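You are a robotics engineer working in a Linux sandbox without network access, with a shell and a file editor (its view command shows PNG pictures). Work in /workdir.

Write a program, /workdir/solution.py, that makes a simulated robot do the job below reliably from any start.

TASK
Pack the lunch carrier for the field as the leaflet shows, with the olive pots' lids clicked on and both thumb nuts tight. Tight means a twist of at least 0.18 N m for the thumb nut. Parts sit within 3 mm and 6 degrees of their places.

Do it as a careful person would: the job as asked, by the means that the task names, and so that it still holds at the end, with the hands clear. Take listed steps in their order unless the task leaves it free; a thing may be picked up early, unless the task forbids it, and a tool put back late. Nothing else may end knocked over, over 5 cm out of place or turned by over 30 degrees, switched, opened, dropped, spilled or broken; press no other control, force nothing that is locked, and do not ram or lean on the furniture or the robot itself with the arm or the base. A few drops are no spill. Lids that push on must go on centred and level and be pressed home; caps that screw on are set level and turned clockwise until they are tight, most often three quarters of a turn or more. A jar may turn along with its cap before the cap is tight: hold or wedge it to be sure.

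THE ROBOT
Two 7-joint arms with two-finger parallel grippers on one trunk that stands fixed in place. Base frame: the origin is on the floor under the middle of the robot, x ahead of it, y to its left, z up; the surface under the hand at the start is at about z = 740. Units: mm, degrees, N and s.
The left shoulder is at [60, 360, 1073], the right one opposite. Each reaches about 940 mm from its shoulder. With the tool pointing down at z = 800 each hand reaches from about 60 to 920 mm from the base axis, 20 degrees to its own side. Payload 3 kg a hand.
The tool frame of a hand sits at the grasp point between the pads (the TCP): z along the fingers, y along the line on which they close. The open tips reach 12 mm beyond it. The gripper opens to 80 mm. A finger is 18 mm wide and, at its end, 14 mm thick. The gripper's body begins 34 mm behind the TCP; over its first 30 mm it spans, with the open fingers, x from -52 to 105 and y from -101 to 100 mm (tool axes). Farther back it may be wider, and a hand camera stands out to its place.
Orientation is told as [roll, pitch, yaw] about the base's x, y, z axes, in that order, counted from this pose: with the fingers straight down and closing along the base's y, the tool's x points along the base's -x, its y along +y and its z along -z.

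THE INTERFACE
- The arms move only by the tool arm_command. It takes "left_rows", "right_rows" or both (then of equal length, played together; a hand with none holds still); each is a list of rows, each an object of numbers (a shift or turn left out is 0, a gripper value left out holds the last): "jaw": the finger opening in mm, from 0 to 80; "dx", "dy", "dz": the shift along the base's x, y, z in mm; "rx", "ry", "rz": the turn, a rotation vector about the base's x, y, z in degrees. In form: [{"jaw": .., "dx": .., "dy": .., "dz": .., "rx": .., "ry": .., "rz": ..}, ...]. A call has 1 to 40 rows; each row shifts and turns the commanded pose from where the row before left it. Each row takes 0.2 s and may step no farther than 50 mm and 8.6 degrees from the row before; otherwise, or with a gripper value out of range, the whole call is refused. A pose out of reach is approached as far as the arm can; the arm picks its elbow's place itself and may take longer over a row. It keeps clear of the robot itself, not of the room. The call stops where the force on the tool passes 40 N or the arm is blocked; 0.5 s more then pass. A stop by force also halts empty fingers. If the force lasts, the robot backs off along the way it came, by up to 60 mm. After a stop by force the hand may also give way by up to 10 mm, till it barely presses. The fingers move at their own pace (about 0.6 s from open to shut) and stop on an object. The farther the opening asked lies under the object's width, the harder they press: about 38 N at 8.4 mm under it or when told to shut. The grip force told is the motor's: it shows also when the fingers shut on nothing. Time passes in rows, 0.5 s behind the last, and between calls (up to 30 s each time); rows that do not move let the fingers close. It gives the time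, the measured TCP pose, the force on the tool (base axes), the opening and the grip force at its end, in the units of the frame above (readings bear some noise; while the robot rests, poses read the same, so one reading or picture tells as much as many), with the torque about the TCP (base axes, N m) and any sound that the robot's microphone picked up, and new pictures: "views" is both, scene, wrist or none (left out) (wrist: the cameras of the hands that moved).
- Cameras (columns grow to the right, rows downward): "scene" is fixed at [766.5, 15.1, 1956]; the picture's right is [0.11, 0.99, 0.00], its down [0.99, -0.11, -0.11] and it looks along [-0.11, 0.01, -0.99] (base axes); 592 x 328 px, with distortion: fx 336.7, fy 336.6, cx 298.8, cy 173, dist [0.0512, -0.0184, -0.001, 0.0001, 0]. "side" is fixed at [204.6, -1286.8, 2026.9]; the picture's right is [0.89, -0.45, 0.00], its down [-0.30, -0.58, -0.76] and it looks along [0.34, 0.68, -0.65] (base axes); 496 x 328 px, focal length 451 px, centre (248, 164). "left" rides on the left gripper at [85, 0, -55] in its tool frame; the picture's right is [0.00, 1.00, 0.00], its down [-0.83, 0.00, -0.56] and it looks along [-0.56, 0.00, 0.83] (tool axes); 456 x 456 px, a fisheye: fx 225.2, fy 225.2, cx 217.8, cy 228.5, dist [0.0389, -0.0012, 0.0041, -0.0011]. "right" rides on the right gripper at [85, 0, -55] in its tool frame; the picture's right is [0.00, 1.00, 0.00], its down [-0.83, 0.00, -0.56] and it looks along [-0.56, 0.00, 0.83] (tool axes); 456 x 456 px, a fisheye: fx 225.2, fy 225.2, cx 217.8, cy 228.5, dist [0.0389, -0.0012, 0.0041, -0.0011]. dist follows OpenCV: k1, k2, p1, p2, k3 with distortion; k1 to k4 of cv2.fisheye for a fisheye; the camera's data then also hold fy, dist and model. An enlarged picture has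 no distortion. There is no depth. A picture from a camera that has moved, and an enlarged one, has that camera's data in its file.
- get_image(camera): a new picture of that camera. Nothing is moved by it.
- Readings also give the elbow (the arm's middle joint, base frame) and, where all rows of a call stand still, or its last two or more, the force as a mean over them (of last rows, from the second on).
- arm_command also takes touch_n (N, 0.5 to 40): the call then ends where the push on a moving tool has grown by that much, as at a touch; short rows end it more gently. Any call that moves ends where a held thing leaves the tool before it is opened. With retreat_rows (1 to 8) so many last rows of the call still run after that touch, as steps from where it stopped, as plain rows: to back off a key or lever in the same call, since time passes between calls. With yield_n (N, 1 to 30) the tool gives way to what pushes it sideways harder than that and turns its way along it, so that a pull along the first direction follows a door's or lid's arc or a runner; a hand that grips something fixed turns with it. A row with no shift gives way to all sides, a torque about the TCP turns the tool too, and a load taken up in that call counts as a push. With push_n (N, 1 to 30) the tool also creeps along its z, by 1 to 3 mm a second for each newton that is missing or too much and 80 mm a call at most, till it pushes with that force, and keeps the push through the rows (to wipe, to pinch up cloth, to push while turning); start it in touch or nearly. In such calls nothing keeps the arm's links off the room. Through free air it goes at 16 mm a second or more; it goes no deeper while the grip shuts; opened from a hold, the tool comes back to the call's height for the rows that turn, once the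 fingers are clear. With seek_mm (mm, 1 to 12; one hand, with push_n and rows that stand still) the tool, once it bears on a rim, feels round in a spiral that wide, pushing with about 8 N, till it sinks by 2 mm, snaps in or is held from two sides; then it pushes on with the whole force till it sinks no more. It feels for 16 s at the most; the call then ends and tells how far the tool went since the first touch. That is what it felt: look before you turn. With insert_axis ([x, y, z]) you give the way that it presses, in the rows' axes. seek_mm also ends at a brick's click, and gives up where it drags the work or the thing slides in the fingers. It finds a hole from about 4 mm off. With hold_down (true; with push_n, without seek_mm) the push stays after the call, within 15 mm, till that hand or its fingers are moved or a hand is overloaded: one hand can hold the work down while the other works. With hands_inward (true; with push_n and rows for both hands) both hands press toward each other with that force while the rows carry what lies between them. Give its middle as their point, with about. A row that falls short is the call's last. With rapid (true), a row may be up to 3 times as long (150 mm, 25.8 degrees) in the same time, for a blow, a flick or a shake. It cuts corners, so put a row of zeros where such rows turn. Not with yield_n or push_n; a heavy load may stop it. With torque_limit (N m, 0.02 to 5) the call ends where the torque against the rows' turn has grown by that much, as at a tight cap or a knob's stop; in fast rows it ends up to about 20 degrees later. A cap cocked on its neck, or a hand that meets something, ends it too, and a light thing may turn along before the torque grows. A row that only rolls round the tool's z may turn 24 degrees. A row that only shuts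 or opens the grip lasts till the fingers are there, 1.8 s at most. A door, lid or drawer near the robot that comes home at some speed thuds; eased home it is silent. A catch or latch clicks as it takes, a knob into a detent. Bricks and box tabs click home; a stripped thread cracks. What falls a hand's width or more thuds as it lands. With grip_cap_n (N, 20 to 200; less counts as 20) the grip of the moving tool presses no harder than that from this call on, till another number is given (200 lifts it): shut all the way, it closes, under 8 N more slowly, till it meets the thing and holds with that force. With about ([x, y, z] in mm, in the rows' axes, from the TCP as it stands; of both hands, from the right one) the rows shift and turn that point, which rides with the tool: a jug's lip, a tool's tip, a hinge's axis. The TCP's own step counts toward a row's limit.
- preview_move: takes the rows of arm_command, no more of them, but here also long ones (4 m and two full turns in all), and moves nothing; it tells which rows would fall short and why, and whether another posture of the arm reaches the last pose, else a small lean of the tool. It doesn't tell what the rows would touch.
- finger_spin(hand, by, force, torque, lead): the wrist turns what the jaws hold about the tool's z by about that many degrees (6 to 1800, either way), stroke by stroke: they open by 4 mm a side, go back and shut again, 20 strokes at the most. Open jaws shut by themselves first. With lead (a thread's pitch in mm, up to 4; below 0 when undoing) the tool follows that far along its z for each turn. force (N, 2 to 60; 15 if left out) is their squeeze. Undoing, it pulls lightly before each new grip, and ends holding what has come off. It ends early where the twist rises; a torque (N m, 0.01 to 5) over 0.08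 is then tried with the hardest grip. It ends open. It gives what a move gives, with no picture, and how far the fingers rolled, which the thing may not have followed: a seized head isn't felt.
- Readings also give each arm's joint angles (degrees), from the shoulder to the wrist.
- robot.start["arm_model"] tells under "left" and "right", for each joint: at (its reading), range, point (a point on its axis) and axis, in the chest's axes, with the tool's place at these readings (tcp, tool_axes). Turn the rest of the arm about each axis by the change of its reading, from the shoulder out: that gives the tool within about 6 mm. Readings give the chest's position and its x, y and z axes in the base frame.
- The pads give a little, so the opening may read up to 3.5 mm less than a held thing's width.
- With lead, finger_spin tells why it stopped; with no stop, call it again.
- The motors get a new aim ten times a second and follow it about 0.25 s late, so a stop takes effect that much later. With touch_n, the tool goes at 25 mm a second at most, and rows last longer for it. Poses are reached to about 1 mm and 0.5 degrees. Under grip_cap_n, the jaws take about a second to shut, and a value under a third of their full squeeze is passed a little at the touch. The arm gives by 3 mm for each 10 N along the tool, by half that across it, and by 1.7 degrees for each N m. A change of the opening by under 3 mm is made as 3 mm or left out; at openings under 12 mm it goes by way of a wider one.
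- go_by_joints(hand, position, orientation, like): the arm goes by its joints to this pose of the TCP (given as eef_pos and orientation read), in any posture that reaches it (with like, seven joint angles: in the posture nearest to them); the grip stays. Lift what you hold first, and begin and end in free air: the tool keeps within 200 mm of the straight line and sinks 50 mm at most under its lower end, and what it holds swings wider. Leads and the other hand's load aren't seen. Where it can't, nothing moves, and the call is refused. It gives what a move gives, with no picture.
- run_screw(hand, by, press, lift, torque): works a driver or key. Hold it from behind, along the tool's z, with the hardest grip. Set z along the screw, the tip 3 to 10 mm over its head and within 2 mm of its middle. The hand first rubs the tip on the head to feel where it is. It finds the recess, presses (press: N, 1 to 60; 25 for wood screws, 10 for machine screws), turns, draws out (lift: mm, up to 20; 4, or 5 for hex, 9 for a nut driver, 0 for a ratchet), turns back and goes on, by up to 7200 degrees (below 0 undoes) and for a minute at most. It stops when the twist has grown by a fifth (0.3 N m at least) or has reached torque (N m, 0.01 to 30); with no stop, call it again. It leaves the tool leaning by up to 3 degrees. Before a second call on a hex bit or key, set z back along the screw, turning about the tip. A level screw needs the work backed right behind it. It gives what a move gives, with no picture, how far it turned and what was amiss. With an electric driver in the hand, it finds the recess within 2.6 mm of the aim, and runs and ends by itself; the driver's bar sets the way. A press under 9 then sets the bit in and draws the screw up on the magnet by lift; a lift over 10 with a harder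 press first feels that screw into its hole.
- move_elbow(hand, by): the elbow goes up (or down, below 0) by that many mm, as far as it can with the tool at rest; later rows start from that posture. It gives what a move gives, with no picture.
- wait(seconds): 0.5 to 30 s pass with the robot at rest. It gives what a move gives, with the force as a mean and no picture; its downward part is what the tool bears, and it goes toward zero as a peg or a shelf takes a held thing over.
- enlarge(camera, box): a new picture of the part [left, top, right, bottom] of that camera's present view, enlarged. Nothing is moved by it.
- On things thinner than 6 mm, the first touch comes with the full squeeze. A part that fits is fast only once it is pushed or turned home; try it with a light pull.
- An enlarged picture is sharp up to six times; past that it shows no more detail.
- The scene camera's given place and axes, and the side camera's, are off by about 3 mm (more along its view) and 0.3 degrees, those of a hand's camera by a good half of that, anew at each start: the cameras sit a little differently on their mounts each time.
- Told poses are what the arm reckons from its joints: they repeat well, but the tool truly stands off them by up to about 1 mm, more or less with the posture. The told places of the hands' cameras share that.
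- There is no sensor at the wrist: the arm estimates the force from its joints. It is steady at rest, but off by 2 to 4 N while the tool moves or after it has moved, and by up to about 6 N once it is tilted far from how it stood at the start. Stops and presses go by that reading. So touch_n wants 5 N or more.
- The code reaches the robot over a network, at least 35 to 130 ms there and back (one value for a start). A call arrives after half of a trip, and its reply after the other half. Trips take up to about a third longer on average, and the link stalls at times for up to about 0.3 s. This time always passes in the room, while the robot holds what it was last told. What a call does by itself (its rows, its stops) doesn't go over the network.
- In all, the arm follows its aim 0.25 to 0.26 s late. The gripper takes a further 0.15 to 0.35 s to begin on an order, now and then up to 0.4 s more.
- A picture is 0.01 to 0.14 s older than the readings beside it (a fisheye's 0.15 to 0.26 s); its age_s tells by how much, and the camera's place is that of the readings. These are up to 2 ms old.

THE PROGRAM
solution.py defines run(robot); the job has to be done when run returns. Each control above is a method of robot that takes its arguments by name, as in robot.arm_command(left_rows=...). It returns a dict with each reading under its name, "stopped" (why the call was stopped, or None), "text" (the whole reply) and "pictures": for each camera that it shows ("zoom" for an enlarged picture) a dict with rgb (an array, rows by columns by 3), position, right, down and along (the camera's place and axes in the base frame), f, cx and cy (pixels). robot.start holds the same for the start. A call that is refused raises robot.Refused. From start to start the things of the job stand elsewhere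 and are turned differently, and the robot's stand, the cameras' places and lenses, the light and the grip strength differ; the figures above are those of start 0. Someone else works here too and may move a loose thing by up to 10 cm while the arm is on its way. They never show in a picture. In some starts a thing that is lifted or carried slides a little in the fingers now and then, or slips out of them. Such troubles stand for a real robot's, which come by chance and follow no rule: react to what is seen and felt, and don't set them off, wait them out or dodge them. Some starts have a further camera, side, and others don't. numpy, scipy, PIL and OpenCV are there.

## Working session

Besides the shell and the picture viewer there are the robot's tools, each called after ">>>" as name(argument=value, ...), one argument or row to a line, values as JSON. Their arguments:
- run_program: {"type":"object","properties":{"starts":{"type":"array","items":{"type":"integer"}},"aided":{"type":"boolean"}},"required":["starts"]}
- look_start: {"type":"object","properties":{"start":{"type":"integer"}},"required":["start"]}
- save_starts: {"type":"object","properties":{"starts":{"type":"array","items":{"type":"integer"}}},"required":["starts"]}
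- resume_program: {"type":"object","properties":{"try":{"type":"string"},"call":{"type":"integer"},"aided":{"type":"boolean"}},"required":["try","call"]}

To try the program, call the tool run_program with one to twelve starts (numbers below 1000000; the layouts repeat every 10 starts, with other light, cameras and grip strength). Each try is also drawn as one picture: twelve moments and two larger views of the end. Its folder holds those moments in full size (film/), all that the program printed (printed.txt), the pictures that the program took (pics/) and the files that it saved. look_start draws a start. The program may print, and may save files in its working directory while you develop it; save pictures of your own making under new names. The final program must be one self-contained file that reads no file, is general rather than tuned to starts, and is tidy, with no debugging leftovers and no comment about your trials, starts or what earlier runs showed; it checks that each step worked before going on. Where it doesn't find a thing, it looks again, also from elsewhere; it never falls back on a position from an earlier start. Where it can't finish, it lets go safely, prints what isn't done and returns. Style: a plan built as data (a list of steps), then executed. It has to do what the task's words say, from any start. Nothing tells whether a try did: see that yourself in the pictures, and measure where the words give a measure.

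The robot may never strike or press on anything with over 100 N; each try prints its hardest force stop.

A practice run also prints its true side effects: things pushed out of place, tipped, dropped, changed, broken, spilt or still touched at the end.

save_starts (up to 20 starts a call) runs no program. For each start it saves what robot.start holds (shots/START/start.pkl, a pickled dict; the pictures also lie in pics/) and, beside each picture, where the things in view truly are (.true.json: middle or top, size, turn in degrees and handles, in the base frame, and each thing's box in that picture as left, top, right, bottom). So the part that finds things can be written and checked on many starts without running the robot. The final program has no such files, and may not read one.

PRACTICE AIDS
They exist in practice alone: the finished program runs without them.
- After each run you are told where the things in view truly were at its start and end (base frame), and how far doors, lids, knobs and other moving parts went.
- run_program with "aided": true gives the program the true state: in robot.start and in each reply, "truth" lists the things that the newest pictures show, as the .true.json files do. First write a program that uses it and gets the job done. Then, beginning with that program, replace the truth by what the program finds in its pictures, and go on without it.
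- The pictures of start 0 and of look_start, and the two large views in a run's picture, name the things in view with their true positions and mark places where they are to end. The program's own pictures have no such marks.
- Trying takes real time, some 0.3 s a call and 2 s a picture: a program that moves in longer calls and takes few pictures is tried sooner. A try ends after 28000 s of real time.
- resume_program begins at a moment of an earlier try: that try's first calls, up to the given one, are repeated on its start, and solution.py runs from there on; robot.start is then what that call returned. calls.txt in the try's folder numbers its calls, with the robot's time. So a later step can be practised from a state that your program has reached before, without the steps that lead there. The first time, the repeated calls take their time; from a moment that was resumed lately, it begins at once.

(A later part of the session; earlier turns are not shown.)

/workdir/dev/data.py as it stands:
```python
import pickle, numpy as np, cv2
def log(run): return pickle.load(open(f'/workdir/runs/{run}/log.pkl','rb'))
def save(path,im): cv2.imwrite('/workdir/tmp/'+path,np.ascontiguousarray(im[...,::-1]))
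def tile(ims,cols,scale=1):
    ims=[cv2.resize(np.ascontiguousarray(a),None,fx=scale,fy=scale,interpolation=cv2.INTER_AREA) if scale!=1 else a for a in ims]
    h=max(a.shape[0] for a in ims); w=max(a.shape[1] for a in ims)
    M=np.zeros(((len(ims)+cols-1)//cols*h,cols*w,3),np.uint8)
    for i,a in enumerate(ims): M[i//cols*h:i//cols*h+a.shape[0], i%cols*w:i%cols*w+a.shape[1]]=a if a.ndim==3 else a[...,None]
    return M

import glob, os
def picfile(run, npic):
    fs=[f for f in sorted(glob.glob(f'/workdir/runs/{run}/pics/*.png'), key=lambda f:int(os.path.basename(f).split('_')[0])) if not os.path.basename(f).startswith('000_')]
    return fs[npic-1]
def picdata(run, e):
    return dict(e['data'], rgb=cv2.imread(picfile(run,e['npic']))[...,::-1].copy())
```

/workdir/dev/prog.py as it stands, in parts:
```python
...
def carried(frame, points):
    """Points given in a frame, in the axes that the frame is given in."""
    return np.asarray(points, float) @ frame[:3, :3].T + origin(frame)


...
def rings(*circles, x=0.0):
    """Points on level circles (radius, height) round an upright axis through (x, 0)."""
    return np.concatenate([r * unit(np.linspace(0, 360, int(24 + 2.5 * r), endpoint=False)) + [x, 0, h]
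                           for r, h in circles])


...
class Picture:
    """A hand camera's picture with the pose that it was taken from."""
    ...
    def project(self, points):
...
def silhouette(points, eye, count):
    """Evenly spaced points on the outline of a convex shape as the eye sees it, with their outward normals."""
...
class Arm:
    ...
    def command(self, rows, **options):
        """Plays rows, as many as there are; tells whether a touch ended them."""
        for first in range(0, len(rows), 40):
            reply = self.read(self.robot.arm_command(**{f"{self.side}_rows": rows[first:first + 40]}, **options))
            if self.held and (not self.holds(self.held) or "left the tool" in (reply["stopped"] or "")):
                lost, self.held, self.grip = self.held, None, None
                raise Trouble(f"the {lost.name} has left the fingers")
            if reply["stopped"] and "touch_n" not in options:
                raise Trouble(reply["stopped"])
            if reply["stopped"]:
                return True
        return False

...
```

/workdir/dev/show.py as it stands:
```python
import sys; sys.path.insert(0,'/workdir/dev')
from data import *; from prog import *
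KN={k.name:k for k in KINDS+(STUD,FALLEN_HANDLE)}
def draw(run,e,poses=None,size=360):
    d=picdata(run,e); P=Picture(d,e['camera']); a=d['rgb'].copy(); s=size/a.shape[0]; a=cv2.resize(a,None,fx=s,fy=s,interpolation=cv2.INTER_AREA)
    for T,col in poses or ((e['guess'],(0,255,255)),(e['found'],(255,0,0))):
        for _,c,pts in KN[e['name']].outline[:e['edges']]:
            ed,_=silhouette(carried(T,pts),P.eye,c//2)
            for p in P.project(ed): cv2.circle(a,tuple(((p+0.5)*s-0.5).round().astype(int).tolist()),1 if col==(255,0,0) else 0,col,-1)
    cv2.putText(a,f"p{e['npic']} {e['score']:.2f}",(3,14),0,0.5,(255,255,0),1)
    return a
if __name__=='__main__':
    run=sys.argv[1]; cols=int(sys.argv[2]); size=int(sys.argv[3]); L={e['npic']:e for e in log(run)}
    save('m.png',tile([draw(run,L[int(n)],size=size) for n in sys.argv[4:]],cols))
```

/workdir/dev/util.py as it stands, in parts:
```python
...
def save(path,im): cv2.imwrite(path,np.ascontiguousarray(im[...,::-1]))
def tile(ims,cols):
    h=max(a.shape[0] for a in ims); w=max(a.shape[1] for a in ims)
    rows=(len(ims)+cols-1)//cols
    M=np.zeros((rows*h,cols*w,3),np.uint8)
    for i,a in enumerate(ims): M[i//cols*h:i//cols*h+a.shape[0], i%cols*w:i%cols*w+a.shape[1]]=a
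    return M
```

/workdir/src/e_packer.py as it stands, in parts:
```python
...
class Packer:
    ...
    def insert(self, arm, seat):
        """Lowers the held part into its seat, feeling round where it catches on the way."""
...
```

```bash
cd /workdir; python3 dev/show.py 028_start33 4 340 123 127 128 130; sed -n '/== put red tin/,$p' runs/028_start28/dbg.txt | cut -c1-170 | sed -n 13,18p; awk '/^#588 /,/^#603 /' runs/028_start33/texts.txt | grep -E '^#|right_eef|right_wrist|right_finger_gap|stopped|heard' | cut -c1-170 | sed 's/  */ /g' | tr '\n' ' ' | sed 's/#/\n#/g' | sed "s/right_//g; s/'rx.*'rz'//; s/arm_command//"
```

```text
  #91 p40 fit red tin 0.66 at [919.8 224.1 740. ] yaw 75.3 d [ 1.35 -1.14 -0.69] | err [0.8 0.1 0. ] yaw -105.0 tilt 0
put red tin: there is no room to handle the red tin
  #93 p41 fit stud 0.56 at [810.   99.1 740. ] yaw -89.8 d [-0.32  0.43]
  #95 p42 fit stud 0.55 at [809.9 -59.  740. ] yaw -89.8 d [-0.23 -0.12]
  #98 p44 fit red tin 0.65 at [919.6 224.  740. ] yaw 75.3 d [ 1.1  -1.39 -0.67] | err [0.6 0.  0. ] yaw -105.0 tilt 0
put red tin: there is no room to handle the red tin

#588  {'rows': (8, {'dx': 0.1, 'dy': 0.2, 'dz': 184.8, : 0.0}, None)}  eef_pos: [721.3, -379.6, 992.1]  wrist_force: [0.0, -0.3, 0.8]  finger_gap: 26.4 
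#589  {'rows': (11, {'dx': 57.5, 'dy': 305.0, 'dz': -0.6, : 21.1}, None)}  eef_pos: [778.7, -74.9, 990.3]  wrist_force: [0.9, 0.0, -0.4]  finger_gap: 26.4 
#590  {'rows': (7, {'dx': 0.1, 'dy': 0.3, 'dz': -22.8, : 0.1}, None), 'touch_n': 7}  eef_pos: [779.1, -74.3, 967.8]  wrist_force: [0.4, 0.3, -0.5]  finger_gap: 26.4 
#591  {'rows': (12, {'dx': 0.0, 'dy': 0.0, 'dz': -17.3, : 0}, None), 'touch_n': 5}  eef_pos: [779.4, -73.9, 950.8]  wrist_force: [0.7, -0.2, -1.0]  finger_gap: 26.4 
#592  {'rows': (12, {'dx': 0.0, 'dy': 0.0, 'dz': -12.0, : 0}, None), 'touch_n': 5}  eef_pos: [779.1, -73.9, 945.3]  wrist_force: [0.2, -0.2, -0.2]  finger_gap: 26.4  stopped in row 9 (right hand): the force on the tool changed by as much as was asked; the commanded pose now lies on the row's line, as far along as the tool got 
#593  {'rows': (1, {'dx': 0.0, 'dy': 0.0, 'dz': 8.0, : 0}, None)}  eef_pos: [779.0, -74.0, 953.5]  wrist_force: [-0.7, -0.7, -2.4]  finger_gap: 26.4 
#595  {'rows': (3, {'dx': -0.9, 'dy': -2.3, 'dz': 0.0, : 0.1}, None)}  eef_pos: [778.3, -76.2, 953.8]  wrist_force: [0.7, 0.0, -0.8]  finger_gap: 26.4 
#596  {'rows': (3, {'dx': -0.2, 'dy': -0.1, 'dz': -0.3, : -0.4}, None)}  eef_pos: [778.4, -76.5, 953.4]  wrist_force: [-0.6, 0.6, -0.5]  finger_gap: 26.4 
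#597  {'rows': (1, {'dx': 0.0, 'dy': 0.0, 'dz': -1.3, : 0}, None), 'touch_n': 5}  eef_pos: [778.5, -76.3, 952.4]  wrist_force: [-0.6, 1.0, -0.1]  finger_gap: 26.4 
#598  {'rows': (12, {'dx': 0.0, 'dy': 0.0, 'dz': -12.0, : 0}, None), 'touch_n': 5}  eef_pos: [778.6, -75.5, 943.4]  wrist_force: [0.6, -0.1, 1.3]  finger_gap: 26.4  stopped in row 12 (right hand): the force on the tool changed by as much as was asked; the commanded pose now lies on the row's line, as far along as the tool got 
#599  {'rows': (1, {'dx': 0.0, 'dy': 0.0, 'dz': 2.0, : 0}, None)}  eef_pos: [778.6, -75.5, 943.4]  wrist_force: [0.7, 1.6, -2.6]  finger_gap: 26.4 
#600  {'rows': (1, {'dx': 0, 'dy': 0, 'dz': 0, : 0}, 32.0)}  eef_pos: [778.5, -76.1, 944.9]  wrist_force: [-0.6, -1.2, -0.6]  finger_gap: 32.4 
#601  {'rows': (3, {'dx': 0.0, 'dy': 0.0, 'dz': 42.6, : 0.0}, None)}  eef_pos: [777.8, -76.4, 987.8]  wrist_force: [0.1, 0.4, -0.9]  finger_gap: 32.4 
#602  {'rows': (10, {'dx': -28.6, 'dy': 81.0, 'dz': 13.1, : 44.0}, None)}  eef_pos: [749.6, 4.9, 1001.0]  wrist_force: [-0.3, -1.7, -0.4]  finger_gap: 32.4 
#604  {'rows': (11, {'dx': -55.7, 'dy': 100.2, 'dz': -13.5, : 55.1}, None)}  eef_pos: [693.5, 104.8, 987.9]  wrist_force: [0.6, 0.1, 0.0]  finger_gap: 32.4 
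#606  {'rows': (7, {'dx': 3.4, 'dy': -158.3, 'dz': -0.4, : -0.2}, None)}  eef_pos: [697.0, -53.7, 987.2]  wrist_force: [0.4, 0.6, -0.3]  finger_gap: 32.4 
#609  {'rows': (7, {'dx': -0.2, 'dy': 79.7, 'dz': 133.2, : 0.1}, None)}  eef_pos: [696.3, 26.1, 1120.1]  wrist_force: [-0.4, -0.4, -1.0]  finger_gap: 32.4 
#611  {'rows': (4, {'dx': 2.0, 'dy': 0.1, 'dz': 0.3, : 0.1}, None)}  eef_pos: [698.7, 25.7, 1120.2]  wrist_force: [0.1, 0.3, -0.7]  finger_gap: 32.4 
#613  {'rows': (7, {'dx': -4.7, 'dy': 79.5, 'dz': -132.7, : 0.1}, None)}  eef_pos: [693.7, 105.6, 987.8]  wrist_force: [1.5, -0.7, -0.2]  finger_gap: 32.4 
#615  {'rows': (7, {'dx': 5.8, 'dy': -158.9, 'dz': -0.3, : -0.3}, None)}  eef_pos: [699.3, -53.3, 987.2]  wrist_force: [0.3, -1.2, 0.4]  finger_gap: 32.4 
#618  {'rows': (7, {'dx': -1.2, 'dy': 79.4, 'dz': 133.2, : -0.0}, None)}  eef_pos: [698.5, 26.4, 1120.9]  wrist_force: [-0.2, 0.0, 0.7]  finger_gap: 32.4 
#620  {'rows': (4, {'dx': -0.6, 'dy': 0.0, 'dz': -0.5, : -0.0}, None)}  eef_pos: [697.5, 26.3, 1119.6]  wrist_force: [-0.2, 0.2, 1.0]  finger_gap: 32.4 
#622  {'rows': (7, {'dx': -3.5, 'dy': 79.0, 'dz': -132.1, : -0.0}, None)}  eef_pos: [694.3, 105.9, 987.9]  wrist_force: [0.4, 0.6, -0.8]  finger_gap: 32.4 
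#624  {'rows': (7, {'dx': 5.2, 'dy': -159.1, 'dz': -0.4, : 0.1}, None)}  eef_pos: [699.2, -53.9, 987.5]  wrist_force: [-1.3, 0.4, -0.8]  finger_gap: 32.4 
#627  {'rows': (7, {'dx': -1.1, 'dy': 80.1, 'dz': 132.9, : 0.1}, None)}  eef_pos: [697.8, 25.9, 1120.9]  wrist_force: [-0.5, -0.7, -0.3]  finger_gap: 32.4 
#629  {'rows': (4, {'dx': 0.3, 'dy': 0.1, 'dz': -0.5, : 0.1}, None)}  eef_pos: [698.7, 26.2, 1119.5]  wrist_force: [-0.3, -0.3, -0.4]  finger_gap: 32.4 
#631  {'rows': (7, {'dx': 0.8, 'dy': -79.6, 'dz': -132.0, : 0.1}, None)}  eef_pos: [699.2, -53.0, 988.3]  wrist_force: [0.2, -0.1, -0.6]  finger_gap: 32.4 
#634  {'rows': (7, {'dx': -5.1, 'dy': 158.1, 'dz': -0.8, : -0.5}, None)}  eef_pos: [693.9, 105.2, 987.0]  wrist_force: [0.7, -0.7, -0.1]  finger_gap: 32.4 
#636  {'rows': (7, {'dx': 5.6, 'dy': -158.6, 'dz': 0.5, : 0.1}, None)}  eef_pos: [700.1, -53.8, 987.2]  wrist_force: [-0.1, 0.0, -0.2]  finger_gap: 32.4 
#639  {'rows': (7, {'dx': -2.0, 'dy': 79.9, 'dz': 133.2, : 0.1}, None)}  eef_pos: [697.7, 26.2, 1120.9]  wrist_force: [0.0, -1.3, -0.1]  finger_gap: 32.4 
#641  {'rows': (4, {'dx': 0.5, 'dy': 0.1, 'dz': -0.5, : 0.1}, None)}  eef_pos: [697.8, 26.2, 1120.8]  wrist_force: [0.1, -1.3, -0.2]  finger_gap: 32.4 
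#643  {'rows': (7, {'dx': -3.7, 'dy': 79.1, 'dz': -133.3, : 0.1}, None)}  eef_pos: [694.6, 105.9, 986.9]  wrist_force: [0.1, 0.5, 0.1]  finger_gap: 32.4 
#645  {'rows': (7, {'dx': 5.0, 'dy': -159.2, 'dz': 0.6, : 0.0}, None)}  eef_pos: [699.1, -54.0, 987.2]  wrist_force: [-0.2, 0.1, 0.2]  finger_gap: 32.4 
#648  {'rows': (7, {'dx': -0.9, 'dy': 80.2, 'dz': 133.2, : -0.0}, None)}  eef_pos: [698.3, 26.7, 1120.9]  wrist_force: [0.4, -1.3, -0.9]  finger_gap: 32.4 
#650  {'rows': (4, {'dx': -0.1, 'dy': -0.6, 'dz': -0.5, : -0.0}, None)}  eef_pos: [698.7, 26.2, 1119.9]  wrist_force: [-0.2, -0.5, -0.7]  finger_gap: 32.4 
#652  {'rows': (7, {'dx': -4.8, 'dy': 79.0, 'dz': -132.4, : -0.0}, None)}  eef_pos: [693.5, 104.8, 988.1]  wrist_force: [1.1, -0.1, -0.7]  finger_gap: 32.4 
#654  {'rows': (7, {'dx': 5.8, 'dy': -158.2, 'dz': -0.6, : -0.0}, None)}  eef_pos: [699.6, -53.3, 987.5]  wrist_force: [-0.1, 0.8, 0.0]  finger_gap: 32.4 
#657  {'rows': (7, {'dx': -1.6, 'dy': 79.4, 'dz': 132.9, : -0.1}, None)}  eef_pos: [697.5, 26.2, 1120.2]  wrist_force: [-0.1, 0.2, -0.3]  finger_gap: 32.4 
#659  {'rows': (4, {'dx': 0.6, 'dy': -0.1, 'dz': 0.2, : -0.1}, None)}  eef_pos: [698.5, 26.2, 1120.6]  wrist_force: [0.3, 0.4, -0.2]  finger_gap: 32.4 
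#661  {'rows': (7, {'dx': 0.9, 'dy': -79.5, 'dz': -133.1, : -0.1}, None)}  eef_pos: [699.4, -54.2, 987.4]  wrist_force: [0.3, -0.9, -0.5]  finger_gap: 32.4 
#664  {'rows': (7, {'dx': -5.4, 'dy': 159.4, 'dz': 0.1, : 0.3}, None)}  eef_pos: [694.1, 105.8, 987.7]  wrist_force: [0.8, -0.7, -1.0]  finger_gap: 32.4 
#666  {'rows': (7, {'dx': 5.3, 'dy': -159.1, 'dz': -0.2, : -0.1}, None)}  eef_pos: [698.7, -53.7, 986.9]  wrist_force: [-0.5, -0.2, -0.5]  finger_gap: 32.4 
#669  {'rows': (7, {'dx': -0.7, 'dy': 79.9, 'dz': 133.5, : -0.1}, None)}  eef_pos: [697.8, 26.6, 1120.1]  wrist_force: [-0.7, -0.8, -0.6]  finger_gap: 32.4 
#671  {'rows': (4, {'dx': 0.5, 'dy': -0.6, 'dz': 0.3, : -0.1}, None)}  eef_pos: [698.7, 26.0, 1121.1]  wrist_force: [-0.2, -1.1, -0.1]  finger_gap: 32.4 
#673  {'rows': (7, {'dx': -4.9, 'dy': 79.3, 'dz': -133.6, : -0.1}, None)}  eef_pos: [693.5, 105.6, 986.9]  wrist_force: [1.3, -0.4, 0.0]  finger_gap: 32.4 
#675  {'rows': (7, {'dx': 5.7, 'dy': -158.9, 'dz': 0.6, : 0.4}, None)}  eef_pos: [699.1, -53.2, 987.7]  wrist_force: [0.3, -0.3, 0.9]  finger_gap: 32.4 
#678  {'rows': (7, {'dx': -1.2, 'dy': 79.4, 'dz': 132.7, : -0.3}, None)}  eef_pos: [698.1, 25.9, 1120.5]  wrist_force: [-0.1, -0.8, 0.1]  finger_gap: 32.4 
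#680  {'rows': (4, {'dx': 0.1, 'dy': 0.2, 'dz': -0.1, : 0.2}, None)}  eef_pos: [698.2, 25.9, 1120.5]  wrist_force: [-0.6, -1.4, -1.7]  finger_gap: 32.4 
#682  {'rows': (7, {'dx': -4.1, 'dy': 79.5, 'dz': -133.0, : 0.2}, None)}  eef_pos: [694.2, 105.8, 987.5]  wrist_force: [-0.1, -0.7, -0.3]  finger_gap: 32.4 
#684  {'rows': (7, {'dx': 5.3, 'dy': -158.9, 'dz': 0.0, : -0.3}, None)}  eef_pos: [699.3, -53.3, 987.3]  wrist_force: [0.4, -0.9, -1.4]  finger_gap: 32.4 
#687  {'rows': (7, {'dx': -1.2, 'dy': 79.6, 'dz': 133.1, : 0.1}, None)}  eef_pos: [698.2, 25.9, 1121.3]  wrist_force: [0.4, -0.3, -0.4]  finger_gap: 32.4 
#689  {'rows': (4, {'dx': -0.1, 'dy': 0.2, 'dz': -0.9, : 0.1}, None)}  eef_pos: [698.3, 26.0, 1120.4]  wrist_force: [0.3, 0.1, -0.4]  finger_gap: 32.4 
#691  {'rows': (7, {'dx': 1.2, 'dy': -79.3, 'dz': -132.9, : 0.1}, None)}  eef_pos: [699.7, -52.8, 987.1]  wrist_force: [0.0, -0.1, 0.1]  finger_gap: 32.4 
#694  {'rows': (7, {'dx': -5.7, 'dy': 158.0, 'dz': 0.4, : -0.3}, None)}  eef_pos: [693.8, 105.4, 987.5]  wrist_force: [0.0, -0.8, -1.4]  finger_gap: 32.4 
#696  {'rows': (7, {'dx': 5.7, 'dy': -158.7, 'dz': 0.0, : 0.1}, None)}  eef_pos: [699.4, -53.5, 987.4]  wrist_force: [0.9, -0.7, -1.4]  finger_gap: 32.4 
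#699  {'rows': (7, {'dx': -1.3, 'dy': 79.7, 'dz': 133.0, : -0.0}, None)}  eef_pos: [698.0, 26.1, 1119.8]  wrist_force: [-0.1, -0.7, -1.0]  finger_gap: 32.4 
#701  {'rows': (4, {'dx': 0.1, 'dy': 0.0, 'dz': 0.6, : -0.0}, None)}  eef_pos: [698.2, 26.2, 1120.6]  wrist_force: [0.4, -0.5, -1.4]  finger_gap: 32.4 
#703  {'rows': (7, {'dx': -4.1, 'dy': 79.1, 'dz': -133.1, : -0.0}, None)}  eef_pos: [694.2, 105.6, 987.5]  wrist_force: [0.5, 0.5, 0.7]  finger_gap: 32.4 
#705  {'rows': (7, {'dx': 5.3, 'dy': -158.9, 'dz': 0.0, : 0.0}, None)}  eef_pos: [699.6, -53.8, 987.8]  wrist_force: [0.7, -1.6, -1.0]  finger_gap: 32.4 
#708  {'rows': (7, {'dx': -1.4, 'dy': 80.0, 'dz': 132.6, : 0.1}, None)}  eef_pos: [698.2, 26.6, 1120.3]  wrist_force: [-0.5, -0.6, -0.6]  finger_gap: 32.4 
#710  {'rows': (4, {'dx': 0.0, 'dy': -0.3, 'dz': 0.1, : -0.0}, None)}  eef_pos: [698.2, 26.5, 1120.4]  wrist_force: [-0.6, -0.7, -1.0]  finger_gap: 32.4 
#712  {'rows': (7, {'dx': -4.1, 'dy': 78.9, 'dz': -132.9, : -0.0}, None)}  eef_pos: [694.0, 105.1, 987.5]  wrist_force: [0.8, -1.0, -1.5]  finger_gap: 32.4 
#714  {'rows': (7, {'dx': 5.5, 'dy': -158.3, 'dz': 0.0, : 0.1}, None)}  eef_pos: [699.4, -53.6, 987.3]  wrist_force: [-0.4, 0.0, -0.6]  finger_gap: 32.4 
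#717  {'rows': (7, {'dx': -1.3, 'dy': 79.9, 'dz': 133.1, : -0.2}, None)}  eef_pos: [698.1, 26.3, 1120.2]  wrist_force: [-0.5, -0.3, -0.4]  finger_gap: 32.4 
#719  {'rows': (4, {'dx': 0.0, 'dy': 0.0, 'dz': 0.2, : -0.2}, None)}  eef_pos: [698.1, 26.3, 1121.3]  wrist_force: [1.0, -0.8, -0.4]  finger_gap: 32.4 
#721  {'rows': (7, {'dx': 1.4, 'dy': -79.6, 'dz': -133.8, : 0.3}, None)}  eef_pos: [699.7, -52.7, 987.3]  wrist_force: [0.2, 0.0, -0.4]  finger_gap: 32.4 
#724  {'rows': (7, {'dx': -5.6, 'dy': 157.9, 'dz': 0.2, : 0.1}, None)}  eef_pos: [694.1, 105.1, 987.4]  wrist_force: [-0.6, -0.3, -1.2]  finger_gap: 32.4 
#726  {'rows': (7, {'dx': 5.4, 'dy': -158.4, 'dz': 0.1, : -0.2}, None)}  eef_pos: [700.1, -53.2, 987.3]  wrist_force: [-0.6, 0.1, -0.6]  finger_gap: 32.4 
#729  {'rows': (7, {'dx': -1.9, 'dy': 79.3, 'dz': 133.1, : -0.2}, None)}  eef_pos: [698.1, 26.0, 1120.4]  wrist_force: [-1.4, -0.3, -1.1]  finger_gap: 32.4 
#731  {'rows': (4, {'dx': -0.1, 'dy': -0.2, 'dz': -0.0, : 0.3}, None)}  eef_pos: [698.1, 26.0, 1120.3]  wrist_force: [-1.1, 0.1, -0.6]  finger_gap: 32.4 
#733  {'rows': (7, {'dx': -4.1, 'dy': 79.2, 'dz': -132.8, : -0.2}, None)}  eef_pos: [693.7, 104.7, 987.7]  wrist_force: [-0.4, -0.2, -0.7]  finger_gap: 32.4 
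#735  {'rows': (7, {'dx': 5.8, 'dy': -158.0, 'dz': -0.2, : -0.1}, None)}  eef_pos: [699.8, -52.9, 987.6]  wrist_force: [-0.2, -1.3, -1.4]  finger_gap: 32.4 
#738  {'rows': (7, {'dx': -1.7, 'dy': 79.0, 'dz': 132.8, : -0.1}, None)}  eef_pos: [697.6, 26.1, 1120.2]  wrist_force: [0.2, -0.2, -0.5]  finger_gap: 32.4 
#740  {'rows': (4, {'dx': 0.5, 'dy': 0.0, 'dz': 0.2, : 0.4}, None)}  eef_pos: [698.5, 26.6, 1120.4]  wrist_force: [-0.1, -0.2, 0.0]  finger_gap: 32.4 
#742  {'rows': (7, {'dx': -4.5, 'dy': 78.6, 'dz': -132.9, : -0.1}, None)}  eef_pos: [694.3, 104.5, 987.5]  wrist_force: [-0.7, -1.6, 0.0]  finger_gap: 32.4 
#744  {'rows': (7, {'dx': 5.1, 'dy': -157.8, 'dz': 0.0, : -0.1}, None)}  eef_pos: [698.8, -53.5, 987.4]  wrist_force: [0.0, -0.8, 0.6]  finger_gap: 32.4 
#747  {'rows': (7, {'dx': -0.7, 'dy': 79.6, 'dz': 133.0, : -0.0}, None)}  eef_pos: [698.2, 26.3, 1120.8]  wrist_force: [0.2, -0.9, -1.9]  finger_gap: 32.4 
#749  {'rows': (4, {'dx': 0.0, 'dy': -0.3, 'dz': -0.4, : -0.1}, None)}  eef_pos: [698.4, 25.7, 1119.9]  wrist_force: [1.0, -0.4, -2.5]  finger_gap: 32.4 
#751  {'rows': (7, {'dx': 1.1, 'dy': -79.0, 'dz': -132.4, : -0.1}, None)}  eef_pos: [699.7, -53.3, 987.4]  wrist_force: [-0.9, -1.1, -0.6]  finger_gap: 32.4 
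#754  {'rows': (7, {'dx': -5.6, 'dy': 158.5, 'dz': 0.1, : 0.3}, None)}  eef_pos: [694.1, 105.3, 987.4]  wrist_force: [-0.5, -0.3, -0.4]  finger_gap: 32.4 
#756  {'rows': (7, {'dx': 5.4, 'dy': -158.6, 'dz': 0.1, : -0.1}, None)}  eef_pos: [699.4, -53.6, 987.8]  wrist_force: [0.2, -0.2, -0.8]  finger_gap: 32.4 
#759  {'rows': (7, {'dx': -1.3, 'dy': 79.8, 'dz': 132.6, : -0.0}, None)}  eef_pos: [698.3, 26.0, 1119.9]  wrist_force: [0.4, -1.5, -0.6]  finger_gap: 32.4 
#761  {'rows': (4, {'dx': -0.0, 'dy': 0.2, 'dz': 0.5, : -0.1}, None)}  eef_pos: [698.4, 25.7, 1120.8]  wrist_force: [0.9, -0.7, -0.9]  finger_gap: 32.4 
#763  {'rows': (7, {'dx': -4.4, 'dy': 79.5, 'dz': -133.3, : -0.0}, None)}  eef_pos: [693.7, 105.1, 987.2]  wrist_force: [0.7, -0.4, -0.7]  finger_gap: 32.4 
#765  {'rows': (7, {'dx': 5.7, 'dy': -158.5, 'dz': 0.3, : -0.0}, None)}  eef_pos: [699.4, -52.6, 987.8]  wrist_force: [0.1, -0.3, -1.9]  finger_gap: 32.4 
#768  {'rows': (7, {'dx': -1.4, 'dy': 78.7, 'dz': 132.6, : 0.3}, None)}  eef_pos: [698.4, 26.1, 1120.6]  wrist_force: [0.7, -0.9, -0.8]  finger_gap: 32.4 
#770  {'rows': (4, {'dx': -0.4, 'dy': -0.1, 'dz': -0.2, : -0.1}, None)}  eef_pos: [698.4, 26.2, 1120.6]  wrist_force: [0.7, -1.0, -0.8]  finger_gap: 32.4 
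#772  {'rows': (7, {'dx': -4.4, 'dy': 78.9, 'dz': -133.1, : -0.1}, None)}  eef_pos: [693.7, 104.5, 986.9]  wrist_force: [0.5, -0.8, -1.8]  finger_gap: 32.4 
#774  {'rows': (7, {'dx': 5.7, 'dy': -158.0, 'dz': 0.6, : -0.1}, None)}  eef_pos: [698.9, -53.5, 987.4]  wrist_force: [0.1, -1.6, -1.3]  finger_gap: 32.4 
#777  {'rows': (7, {'dx': -0.8, 'dy': 79.5, 'dz': 133.0, : 0.3}, None)}  eef_pos: [698.3, 26.1, 1120.3]  wrist_force: [0.9, -0.9, -0.4]  finger_gap: 32.4 
#779  {'rows': (4, {'dx': -0.1, 'dy': 0.3, 'dz': 0.1, : -0.1}, None)}  eef_pos: [698.3, 26.1, 1120.2]  wrist_force: [1.3, -1.1, -0.5]  finger_gap: 32.4 
#781  {'rows': (7, {'dx': 1.2, 'dy': -79.2, 'dz': -132.7, : -0.1}, None)}  eef_pos: [699.4, -52.9, 987.7]  wrist_force: [-0.1, -0.5, 0.0]  finger_gap: 32.4 
#783  {'rows': (7, {'dx': -5.3, 'dy': 158.3, 'dz': -0.2, : 0.2}, None)}  eef_pos: [694.1, 105.7, 987.7]  wrist_force: [-1.3, -0.3, -1.2]  finger_gap: 32.4 
#785  {'rows': (7, {'dx': 5.4, 'dy': -158.8, 'dz': -0.2, : -0.2}, None)}  eef_pos: [699.8, -53.3, 986.8]  wrist_force: [0.5, -2.0, -0.4]  finger_gap: 32.4 
#788  {'rows': (7, {'dx': -1.6, 'dy': 79.6, 'dz': 133.6, : -0.2}, None)}  eef_pos: [698.3, 26.6, 1120.9]  wrist_force: [0.3, 0.0, -1.3]  finger_gap: 32.4 
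#790  {'rows': (4, {'dx': -0.2, 'dy': -0.3, 'dz': -0.5, : 0.4}, None)}  eef_pos: [698.3, 26.5, 1121.0]  wrist_force: [1.6, -1.1, -1.8]  finger_gap: 32.4 
#792  {'rows': (7, {'dx': -4.2, 'dy': 78.8, 'dz': -133.5, : -0.1}, None)}  eef_pos: [693.2, 105.0, 986.5]  wrist_force: [-0.6, -0.1, -0.6]  finger_gap: 32.4 
#794  {'rows': (7, {'dx': 6.3, 'dy': -158.3, 'dz': 1.0, : -0.1}, None)}  eef_pos: [700.1, -53.5, 987.6]  wrist_force: [-0.4, -1.1, -0.8]  finger_gap: 32.4 
#797  {'rows': (7, {'dx': -2.0, 'dy': 79.7, 'dz': 132.8, : -0.2}, None)}  eef_pos: [698.4, 26.2, 1120.6]  wrist_force: [-1.2, -0.6, -0.6]  finger_gap: 32.4 
#799  {'rows': (4, {'dx': -0.3, 'dy': -0.0, 'dz': -0.2, : 0.3}, None)}  eef_pos: [697.9, 26.2, 1120.2]  wrist_force: [-0.8, 0.5, -0.4]  finger_gap: 32.4 
#801  {'rows': (7, {'dx': -4.1, 'dy': 78.9, 'dz': -132.7, : -0.1}, None)}  eef_pos: [693.9, 105.4, 987.3]  wrist_force: [1.2, -0.2, -0.3]  finger_gap: 32.4 
#803  {'rows': (7, {'dx': 5.3, 'dy': -158.8, 'dz': 0.2, : -0.2}, None)}  eef_pos: [698.7, -54.0, 987.3]  wrist_force: [0.7, -0.7, -1.6]  finger_gap: 32.4 
#806  {'rows': (7, {'dx': -0.8, 'dy': 80.1, 'dz': 133.1, : 0.2}, None)}  eef_pos: [698.1, 26.3, 1120.2]  wrist_force: [-0.6, -0.5, -1.5]  finger_gap: 32.4 
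#808  {'rows': (4, {'dx': 0.0, 'dy': -0.0, 'dz': 0.2, : 0.2}, None)}  eef_pos: [698.0, 26.3, 1121.5]  wrist_force: [-0.8, -0.1, -2.6]  finger_gap: 32.4 
#810  {'rows': (7, {'dx': 1.4, 'dy': -79.4, 'dz': -134.0, : -0.3}, None)}  eef_pos: [698.9, -52.9, 986.8]  wrist_force: [0.3, -0.5, 0.0]  finger_gap: 32.4 
#813  {'rows': (7, {'dx': -4.9, 'dy': 158.4, 'dz': 0.7, : 0.1}, None)}  eef_pos: [694.4, 105.3, 988.0]  wrist_force: [0.6, -1.3, -0.6]  finger_gap: 32.4 
#815  {'rows': (7, {'dx': 5.0, 'dy': -158.4, 'dz': -0.5, : 0.2}, None)}  eef_pos: [699.0, -52.9, 987.2]  wrist_force: [1.2, 0.1, -0.8]  finger_gap: 32.4 
#818  {'rows': (7, {'dx': -1.0, 'dy': 79.3, 'dz': 133.2, : -0.1}, None)}  eef_pos: [698.8, 26.4, 1120.5]  wrist_force: [0.1, -0.9, -1.5]  finger_gap: 32.4 
#820  {'rows': (4, {'dx': -0.5, 'dy': -0.2, 'dz': -0.1, : -0.0}, None)}  eef_pos: [697.8, 25.6, 1120.3]  wrist_force: [0.1, -0.4, -1.5]  finger_gap: 32.4 
#822  {'rows': (7, {'dx': -3.9, 'dy': 79.6, 'dz': -132.8, : 0.0}, None)}  eef_pos: [694.1, 105.5, 987.6]  wrist_force: [-0.5, -0.4, -0.6]  finger_gap: 32.4 
#824  {'rows': (7, {'dx': 5.2, 'dy': -158.9, 'dz': -0.1, : 0.0}, None)}  eef_pos: [699.1, -53.0, 988.0]  wrist_force: [0.4, 0.2, -0.2]  finger_gap: 32.4 
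#827  {'rows': (7, {'dx': -1.1, 'dy': 79.1, 'dz': 132.4, : -0.2}, None)}  eef_pos: [697.8, 26.2, 1120.1]  wrist_force: [-1.5, -0.4, -0.9]  finger_gap: 32.4 
#829  {'rows': (4, {'dx': 0.4, 'dy': -0.0, 'dz': 0.3, : -0.1}, None)}  eef_pos: [698.0, 26.1, 1120.0]  wrist_force: [-0.8, -1.2, -0.9]  finger_gap: 32.4 
#831  {'rows': (7, {'dx': -4.1, 'dy': 79.0, 'dz': -132.5, : 0.4}, None)}  eef_pos: [694.1, 105.2, 988.0]  wrist_force: [1.0, -0.6, -0.8]  finger_gap: 32.4 
#833  {'rows': (7, {'dx': 5.2, 'dy': -158.6, 'dz': -0.5, : -0.1}, None)}  eef_pos: [699.7, -53.7, 987.5]  wrist_force: [-0.1, -0.4, 0.2]  finger_gap: 32.4 
#836  {'rows': (7, {'dx': -1.8, 'dy': 79.7, 'dz': 132.9, : -0.2}, None)}  eef_pos: [697.9, 26.1, 1119.9]  wrist_force: [-1.5, -0.2, -1.8]  finger_gap: 32.4 
#838  {'rows': (4, {'dx': 0.2, 'dy': 0.1, 'dz': 0.5, : -0.1}, None)}  eef_pos: [698.3, 26.5, 1120.9]  wrist_force: [-1.7, -0.1, -1.8]  finger_gap: 32.4 
#840  {'rows': (28, {'dx': -28.3, 'dy': -506.5, 'dz': -60.9, : -164.8}, None)}  eef_pos: [669.5, -480.9, 1061.5]  wrist_force: [-0.4, -0.4, 0.1]  finger_gap: 32.4 
```

View /workdir/tmp/m.png

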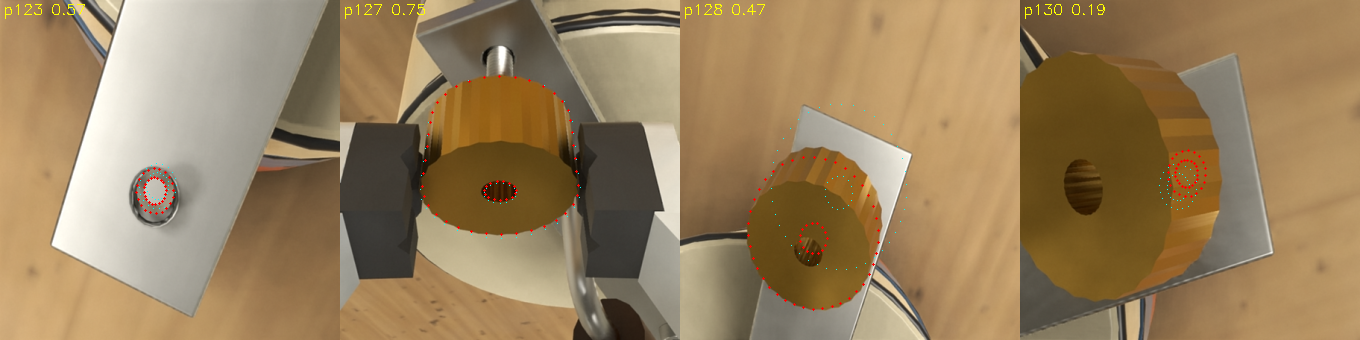

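```bash
cd /workdir/runs; for r in 022_* 024_* 028_*; do echo -n "${r#0}: "; awk '/^== /{on=($2=="put" && $4=="nut"); if(on) printf "| "} on&&/lowered/{printf "%s(%s) ", $3, $NF} on&&/ hand thumb/{s=$0; sub(/.* d /,"",s); sub(/\|.*/,"",s); gsub(/ +/," ",s); printf "H%s ", s}' $r/dbg.txt | cut -c1-200; echo; done | grep -v '^$' | sed 's/_start/_/'
```

```text
22_0: 
22_1: 
22_2: 
22_3: 
22_4: 
22_5: 
22_6: 
22_7: 
22_8: 
22_9: 
24_21: | H[-0.47 0.3 -0.64] H[-0.44 0.51 -0.39] -0.5(24.7) | H[-0.57 0.59 -0.23]  0.3(24.7) H[-0.98 -0.29 -0.41]  H[-1.67 -0.22 -0.46]  -0.1(26.2) 
24_22: | H[-0.82 1.03 -0.04] H[-1.78 1.81 -0.16] 0.6(24.5) | H[-1.03 1.19 -0.46]  0.3(24.5) H[-0.81 0.84 -0.54]  H[-1.34 1.41 -0.44]  0.2(26.4) 
24_23: | H[-1.18 0.84 -0.34] H[-1.56 0.74 -0.12] 0.2(26.3) | H[-0.37 0.45 -0.19]  0.1(24.6) H[-0.8 0.88 -0.95]  H[-1.42 1.04 -1.44]  0.5(26.3) 
24_24: | H[-1.73 0.77 -0.19] H[-1.31 -0.08 -0.73]  H[-1.46 0.18 -0.1 ]  -0.5(26.0) | H[-1.49 0.39 -0.61] H[-1.24 1.65 -2.5 ] H[-1.72 0.69 -2.96] H[-1.92 0.43 -2.89] -1.0(24.8) 
24_25: 
24_26: | H[-0.87 0.81 -0.31] H[-0.96 1.3 -0.47] 0.4(26.1) | H[-1.52 0.89 -0.44]  0.9(26.2) H[-0.37 0.27 -0.82]  H[-0.84 0.6 -0.88]  -0.5(24.6) 
24_27: | H[-1.17 0.37 -1.07] H[-1.06 0.6 -0.92] 0.3(26.3) | H[-0.21 0.14 -0.62]  1.2(26.1) H[-0.97 0.72 -0.41]  H[-1.63 0.81 -0.59]  0.0(24.7) 
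24_28: 
24_29: | H[ 0.03 1.22 -0.66] H[ 0.48 0.83 -0.15] -0.4(25.8) | H[-0.24 0.72 -0.93]  -0.2(25.3) H[-0.38 0.9 -0.76]  H[-0.78 -0.31 -0.33]  H[-1. 0.07 0.05]  -0.2(24.7) 
24_30: | H[-0.89 -0.53 -0.02] H[-1.41 -0.6 -0.45] -0.3(26.3) | H[-0.12 -1.04 0.13]  -0.5(24.8) H[-0.37 -0.16 -0.31]  H[-0.61 0.43 -0.05]  -0.2(26.3) 
28_24: | 0.0(26.0) | 0.4(24.8) 
28_28: 
28_29: | -1.0(25.8) | -0.7(24.7) 0.0(26.2) 
28_31: | 0.3(24.6) | 1.1(24.6) -0.5(26.4) 
28_32: | -0.2(24.6) | -0.3(24.6) 0.8(26.2) 
28_33: | 2.8(26.4) H[-1.88 1.71 0.12] -0.7(26.4) 
28_34: | 0.5(26.2) | 0.2(26.2) 0.1(24.7) 
28_35: | 0.0(26.2) | 0.3(25.5) -0.1(26.2) 
28_36: | 1.2(25.8) | 0.2(26.2) 0.1(24.7) 
28_37: | 0.4(26.3) | -0.7(26.3) 0.4(24.6) 
28_38: | 0.0(24.7) | 0.3(24.7) 0.5(24.7) 
28_39: | 2.2(26.1) H[ 1.42 1.04 -2.75] 1.8(26.1) | 1.4(24.6) 0.4(26.3) 
```

```bash
cd /workdir/runs; for r in 028_*; do echo -n "${r#028_start}: "; awk '/^== /{on=($2=="put"); if(on) printf "|%s ", substr($(NF-2),1,3)} on&&/lowered/{printf "%s ", $3} on&&/p[0-9]+ hand /{s=$0; sub(/.* d /,"",s); sub(/\|.*/,"",s); gsub(/ +/," ",s); printf "H%s", s}' $r/dbg.txt | cut -c1-330; echo; done | grep -v '^$'
```

```text
24: |tin -0.3 |pep -0.7 |pep -0.2 |pep 1.8 -0.4 |pep 0.3 |tin -0.2 |pot -0.5 |pot 0.9 |lid 0.4 |lid 0.1 |tin 0.5 |bre 0.2 |lid 4.7 H[ 0.49 4.71 -0.76] 0.3 |han 0.0 |nut 0.0 |nut 0.4 
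28: |tin 
29: |tin 0.2 |pep 0.4 |pep 0.3 |pep 0.6 |pep 0.2 |tin -0.5 |pot -0.1 |pot 2.2 H[-0.65 3.13 0.17] -0.7 |lid -0.3 |lid -0.1 |tin 33.0 H[-0.03 -5.17 -2.3 ] 0.1 |bre -0.7 |lid -0.3 |han 0.0 |nut -1.0 |nut -0.7 0.0 
31: |tin 0.4 |pep -0.6 |pep -1.0 |pep -0.3 |pep -0.5 |tin 82.4 H[-0.85 1.04 -0.26] 80.3 H[-0.45 0.75 -0.15] 81.3 H[-0.36 0.98 -0.52] -0.4 |pot -0.1 |pot -0.1 |lid 0.1 |lid 0.2 |tin -0.4 |bre 0.2 |lid -0.6 |han -0.9 |nut 0.3 |nut 1.1 -0.5 
32: |tin 0.6 |pep 0.3 |pep 0.9 |pep -0.3 |pep -0.1 |tin 1.8 |pot -0.0 |pot 0.1 |lid 1.2 |lid 0.4 |tin 0.5 |bre -0.4 0.9 |lid 0.3 |han -0.5 |nut -0.2 |nut -0.3 0.8 
33: |tin -0.2 |pep 0.5 |pep 0.2 |pep 0.2 |pep -0.3 |tin 0.8 |pot 0.4 |pot 0.0 |lid 0.8 |lid 0.0 4.2 H[-0.1 -0.69 1.26] 3.3 H[-0.48 -0.47 2.93] 3.8 H[ 0.05 -1.25 0.59] 0.9 |tin 0.3 |bre -0.3 |lid -0.4 |han -0.3 |nut 2.8 H[-1.88 1.71 0.12]-0.7 
34: |tin -3.7 -5.2 1.4 |pep -0.1 |pep 0.0 |pep 0.6 |pep 1.0 |tin 0.1 |pot 0.2 |pot -0.2 |lid 0.1 |lid 0.0 |tin 0.6 |bre -0.2 0.4 |lid 5.6 H[ 0.64 5.66 -1.21] 0.3 |han -0.9 |nut 0.5 |nut 0.2 0.1 
35: |tin 0.9 |pep -0.2 |pep 0.6 |pep 0.2 |pep -0.6 |tin -0.2 |pot 0.2 |pot 0.1 |lid 0.4 |lid 0.3 |tin -0.2 |bre -0.5 |lid 0.3 |han -0.3 |nut 0.0 |nut 0.3 -0.1 
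36: |tin 0.7 |pep 0.2 |pep -0.1 |pep 0.4 |pep 0.5 |tin 0.3 |pot 3.1 H[0.03 2.27 0.25] 0.0 |pot -0.6 |lid 0.1 |lid 1.9 |tin 32.7 H[ 1.44 -7.42 -5.13] 7.9 H[-0.37 6.68 5.56] 2.7 H[ 0.59 -5.12 -2.13] 1.2 |bre -0.5 |lid 0.3 |han -0.2 |nut 1.2 |nut 0.2 0.1 
37: |tin 0.4 |pep 0.4 |pep 0.4 |pep 0.5 |pep -0.6 |tin 0.7 |pot 0.6 |pot 0.3 |lid -0.4 |lid 0.5 |tin 0.5 |bre 0.3 |lid -0.2 |han -0.1 |nut 0.4 |nut -0.7 0.4 
38: |tin 1.0 |pep -0.3 |pep -0.1 |pep -0.1 |pep 0.1 |tin 0.2 |pot 0.1 |pot 2.8 H[ 0.21 2.04 -0.06] 0.4 |lid -0.4 |lid -0.4 |tin 0.0 |bre -0.7 |lid -0.8 |han -0.3 |nut 0.0 |nut 0.3 0.5 
39: |tin 0.2 |pep 0.5 |pep -0.1 |pep -0.1 |pep 0.1 |tin 1.5 |pot 0.4 |pot -0.7 |lid 2.5 H[-0.11 -2.29 5.81] 3.7 H[-2.12 0.25 3.79] 4.8 H[-1.57 0.1 5.44] 3.4 H[-1.02 0.25 4.84] 0.8 |lid -0.1 |tin -0.5 |bre 0.0 |lid 0.2 |han 0.2 |nut 2.2 H[ 1.42 1.04 -2.75]1.8 |nut 1.4 0.4 
```

```bash
cd /workdir; python3 - <<'E'
import sys; sys.path.insert(0,'dev')
from show import *
run='028_start33'; L={e['npic']:e for e in log(run)}
e=L[127]; d=picdata(run,e); P=Picture(d,e['camera']); a=d['rgb'].copy(); print(a.shape)
stud=L[123]['found']
for pts,col in ((carried(stud,rings((2.9,182))),(255,0,0)),):
    for p in P.project(pts): cv2.circle(a,tuple(p.round().astype(int).tolist()),1,col,-1)
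for _,c,pts in NUT.outline:
    for p in P.project(silhouette(carried(e['guess'],pts),P.eye,c)[0]): cv2.circle(a,tuple(p.round().astype(int).tolist()),1,(0,255,255),-1)
b=draw(run,L[126],size=a.shape[0])
save('m.png',tile([a,b],2,520/a.shape[0]))
E
grep mount runs/028_start33/dbg.txt
```

```text
(456, 456, 3)
  mount [1.64 0.08 1.68] [0.04 0.12 0.1 ] miss 0.15 9
  mount [-1.23 -0.61  0.41] [-0.14  0.11 -0.03] miss 0.16 9
```

View /workdir/tmp/m.png

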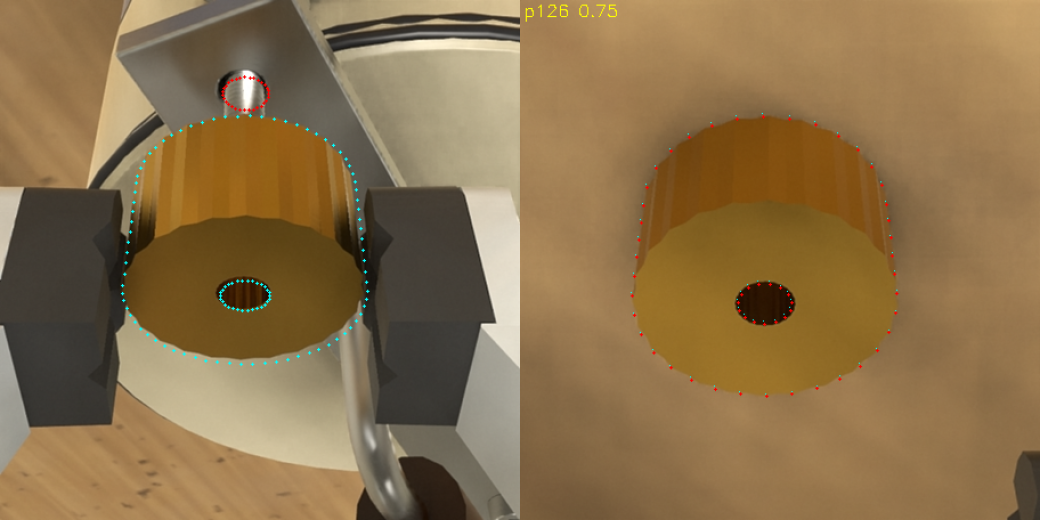

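```bash
cd /workdir/runs; for r in 018_* 022_* 023_* 024_* 028_*; do [ -f $r/dbg.txt ] && grep -A14 'has been moved' $r/dbg.txt | grep -E ' new ' | head -4 | sed 's/ *#[0-9]* //' | tr '\n' ' ' | sed "s/^/$r /" | cut -c1-200 | grep new; done; sed -n '/== put blue tin/,/== put left pot/p' 028_start31/dbg.txt | grep -v -E 'stud|stop:' | cut -c1-170 | tail -14;  grep -h -E 'hand cream' 028_start{29,36}/dbg.txt | cut -c1-170
```

```text
024_start21 new [('red tin', 794, 224)] gone [('red tin', 891, 228)] 
024_start22 new [] gone [('red tin', 852, 233)] new [('red tin', 907, 292)] gone [] 
024_start23 new [('pepper', 597, 192)] gone [('pepper', 611, 136)] 
024_start26 new [('thumb nut', 611, 137)] gone [('thumb nut', 590, 203)] 
024_start27 new [('pot lid', 572, -213)] gone [('pot lid', 620, -290)] 
028_start24 new [] gone [('blue tin', 819, -191)] new [('blue tin', 895, -172)] gone [] 
028_start28 new [] gone [('red tin', 851, 239)] new [('thumb nut', 606, -368)] gone [] new [('red tin', 918, 225)] gone [] 
028_start31 new [] gone [('blue tin', 820, -191)] new [('blue tin', 893, -239)] gone [('thumb nut', 608, -344)] 
028_start32 new [('pepper', 571, 292)] gone [('pepper', 609, 353)] 
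028_start35 new [('pot lid', 773, -276)] gone [('pot lid', 688, -298), ('thumb nut', 617, -354)] 
028_start37 new [('thumb nut', 754, -400)] gone [('thumb nut', 655, -414)] 
  #243 new [] gone [('blue tin', 820, -191)]
  #251 new [('blue tin', 893, -239)] gone [('thumb nut', 608, -344)]
  #256 p74 fit blue tin 0.79 at [ 893.4 -236.   740. ] yaw 89.2 d [ 0.97 -1.61  1.17] | err [ 0.4 -2.   0. ] yaw -91.0 tilt 0
  grip blue tin [([115.0, -0.0, 0.0], 15.1), ([112.0, -0.0, 0.0], 36.1)]
  #260 p75 fit blue tin 0.51 at [ 893.8 -236.   740. ] yaw 89.0 d [-0.03 -0.36 -0.18] | err [ 0.8 -2.   0. ] yaw -91.0 tilt 0
  lowered: left 82.4 side [0.  0.4] F [ 1.   1.9 -1.3] gap 4.6
  #273 p76 hand blue tin 0.39 at [762.6   2.2 883.6] yaw 91.5 d [-0.85  1.04 -0.26] | err [-0.4  0.2 -0.4] yaw -89.0 tilt 0
  lowered: left 80.3 side [0.1 0.8] F [-0.5  1.8 -1.5] gap 4.6
  #276 p77 hand blue tin 0.40 at [762.8   1.5 882.1] yaw 91.1 d [-0.45  0.75 -0.15] | err [-0.2 -0.5  0.1] yaw -90.0 tilt 1
  lowered: left 81.3 side [-0.3 -0.1] F [ 1.8  2.1 -0.3] gap 4.6
  #280 p78 hand blue tin 0.42 at [764.1   2.5 882.9] yaw 91.9 d [-0.36  0.98 -0.52] | err [ 0.1 -0.5 -0.1] yaw -89.0 tilt 0
  lowered: left -0.4 side [ 0.  -0.9] F [-0.7  0.7  1.3] gap 4.6
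  #292 p79 fit blue tin 0.86 at [762.8   1.7 795. ] yaw -88.4 d [-0.34 -0.64] | err [ 0.8 -1.3 -0. ] yaw -89.0 tilt 0
== put left pot (call 292)
  #434 p96 hand cream tin 0.20 at [760.8  -0.2 890.3] yaw 90.0 d [-0.03 -5.17 -2.3 ] | err [-0.2 -0.2  7.3] yaw -91.0 tilt 1
  #441 p98 hand cream tin 0.22 at [760.4  -1.1 893.5] yaw 91.6 d [ 1.44 -7.42 -5.13] | err [-1.6 -3.1  8.5] yaw -89.0 tilt 0
  #448 p99 hand cream tin 0.30 at [762.8   5.7 851.9] yaw 91.7 d [-0.37  6.68  5.56] | err [ 0.8  2.7 10.9] yaw -89.0 tilt 5
  #454 p100 hand cream tin 0.19 at [761.7   0.1 860.7] yaw 91.8 d [ 0.59 -5.12 -2.13] | err [-1.3 -0.9  7.7] yaw -89.0 tilt 1
```

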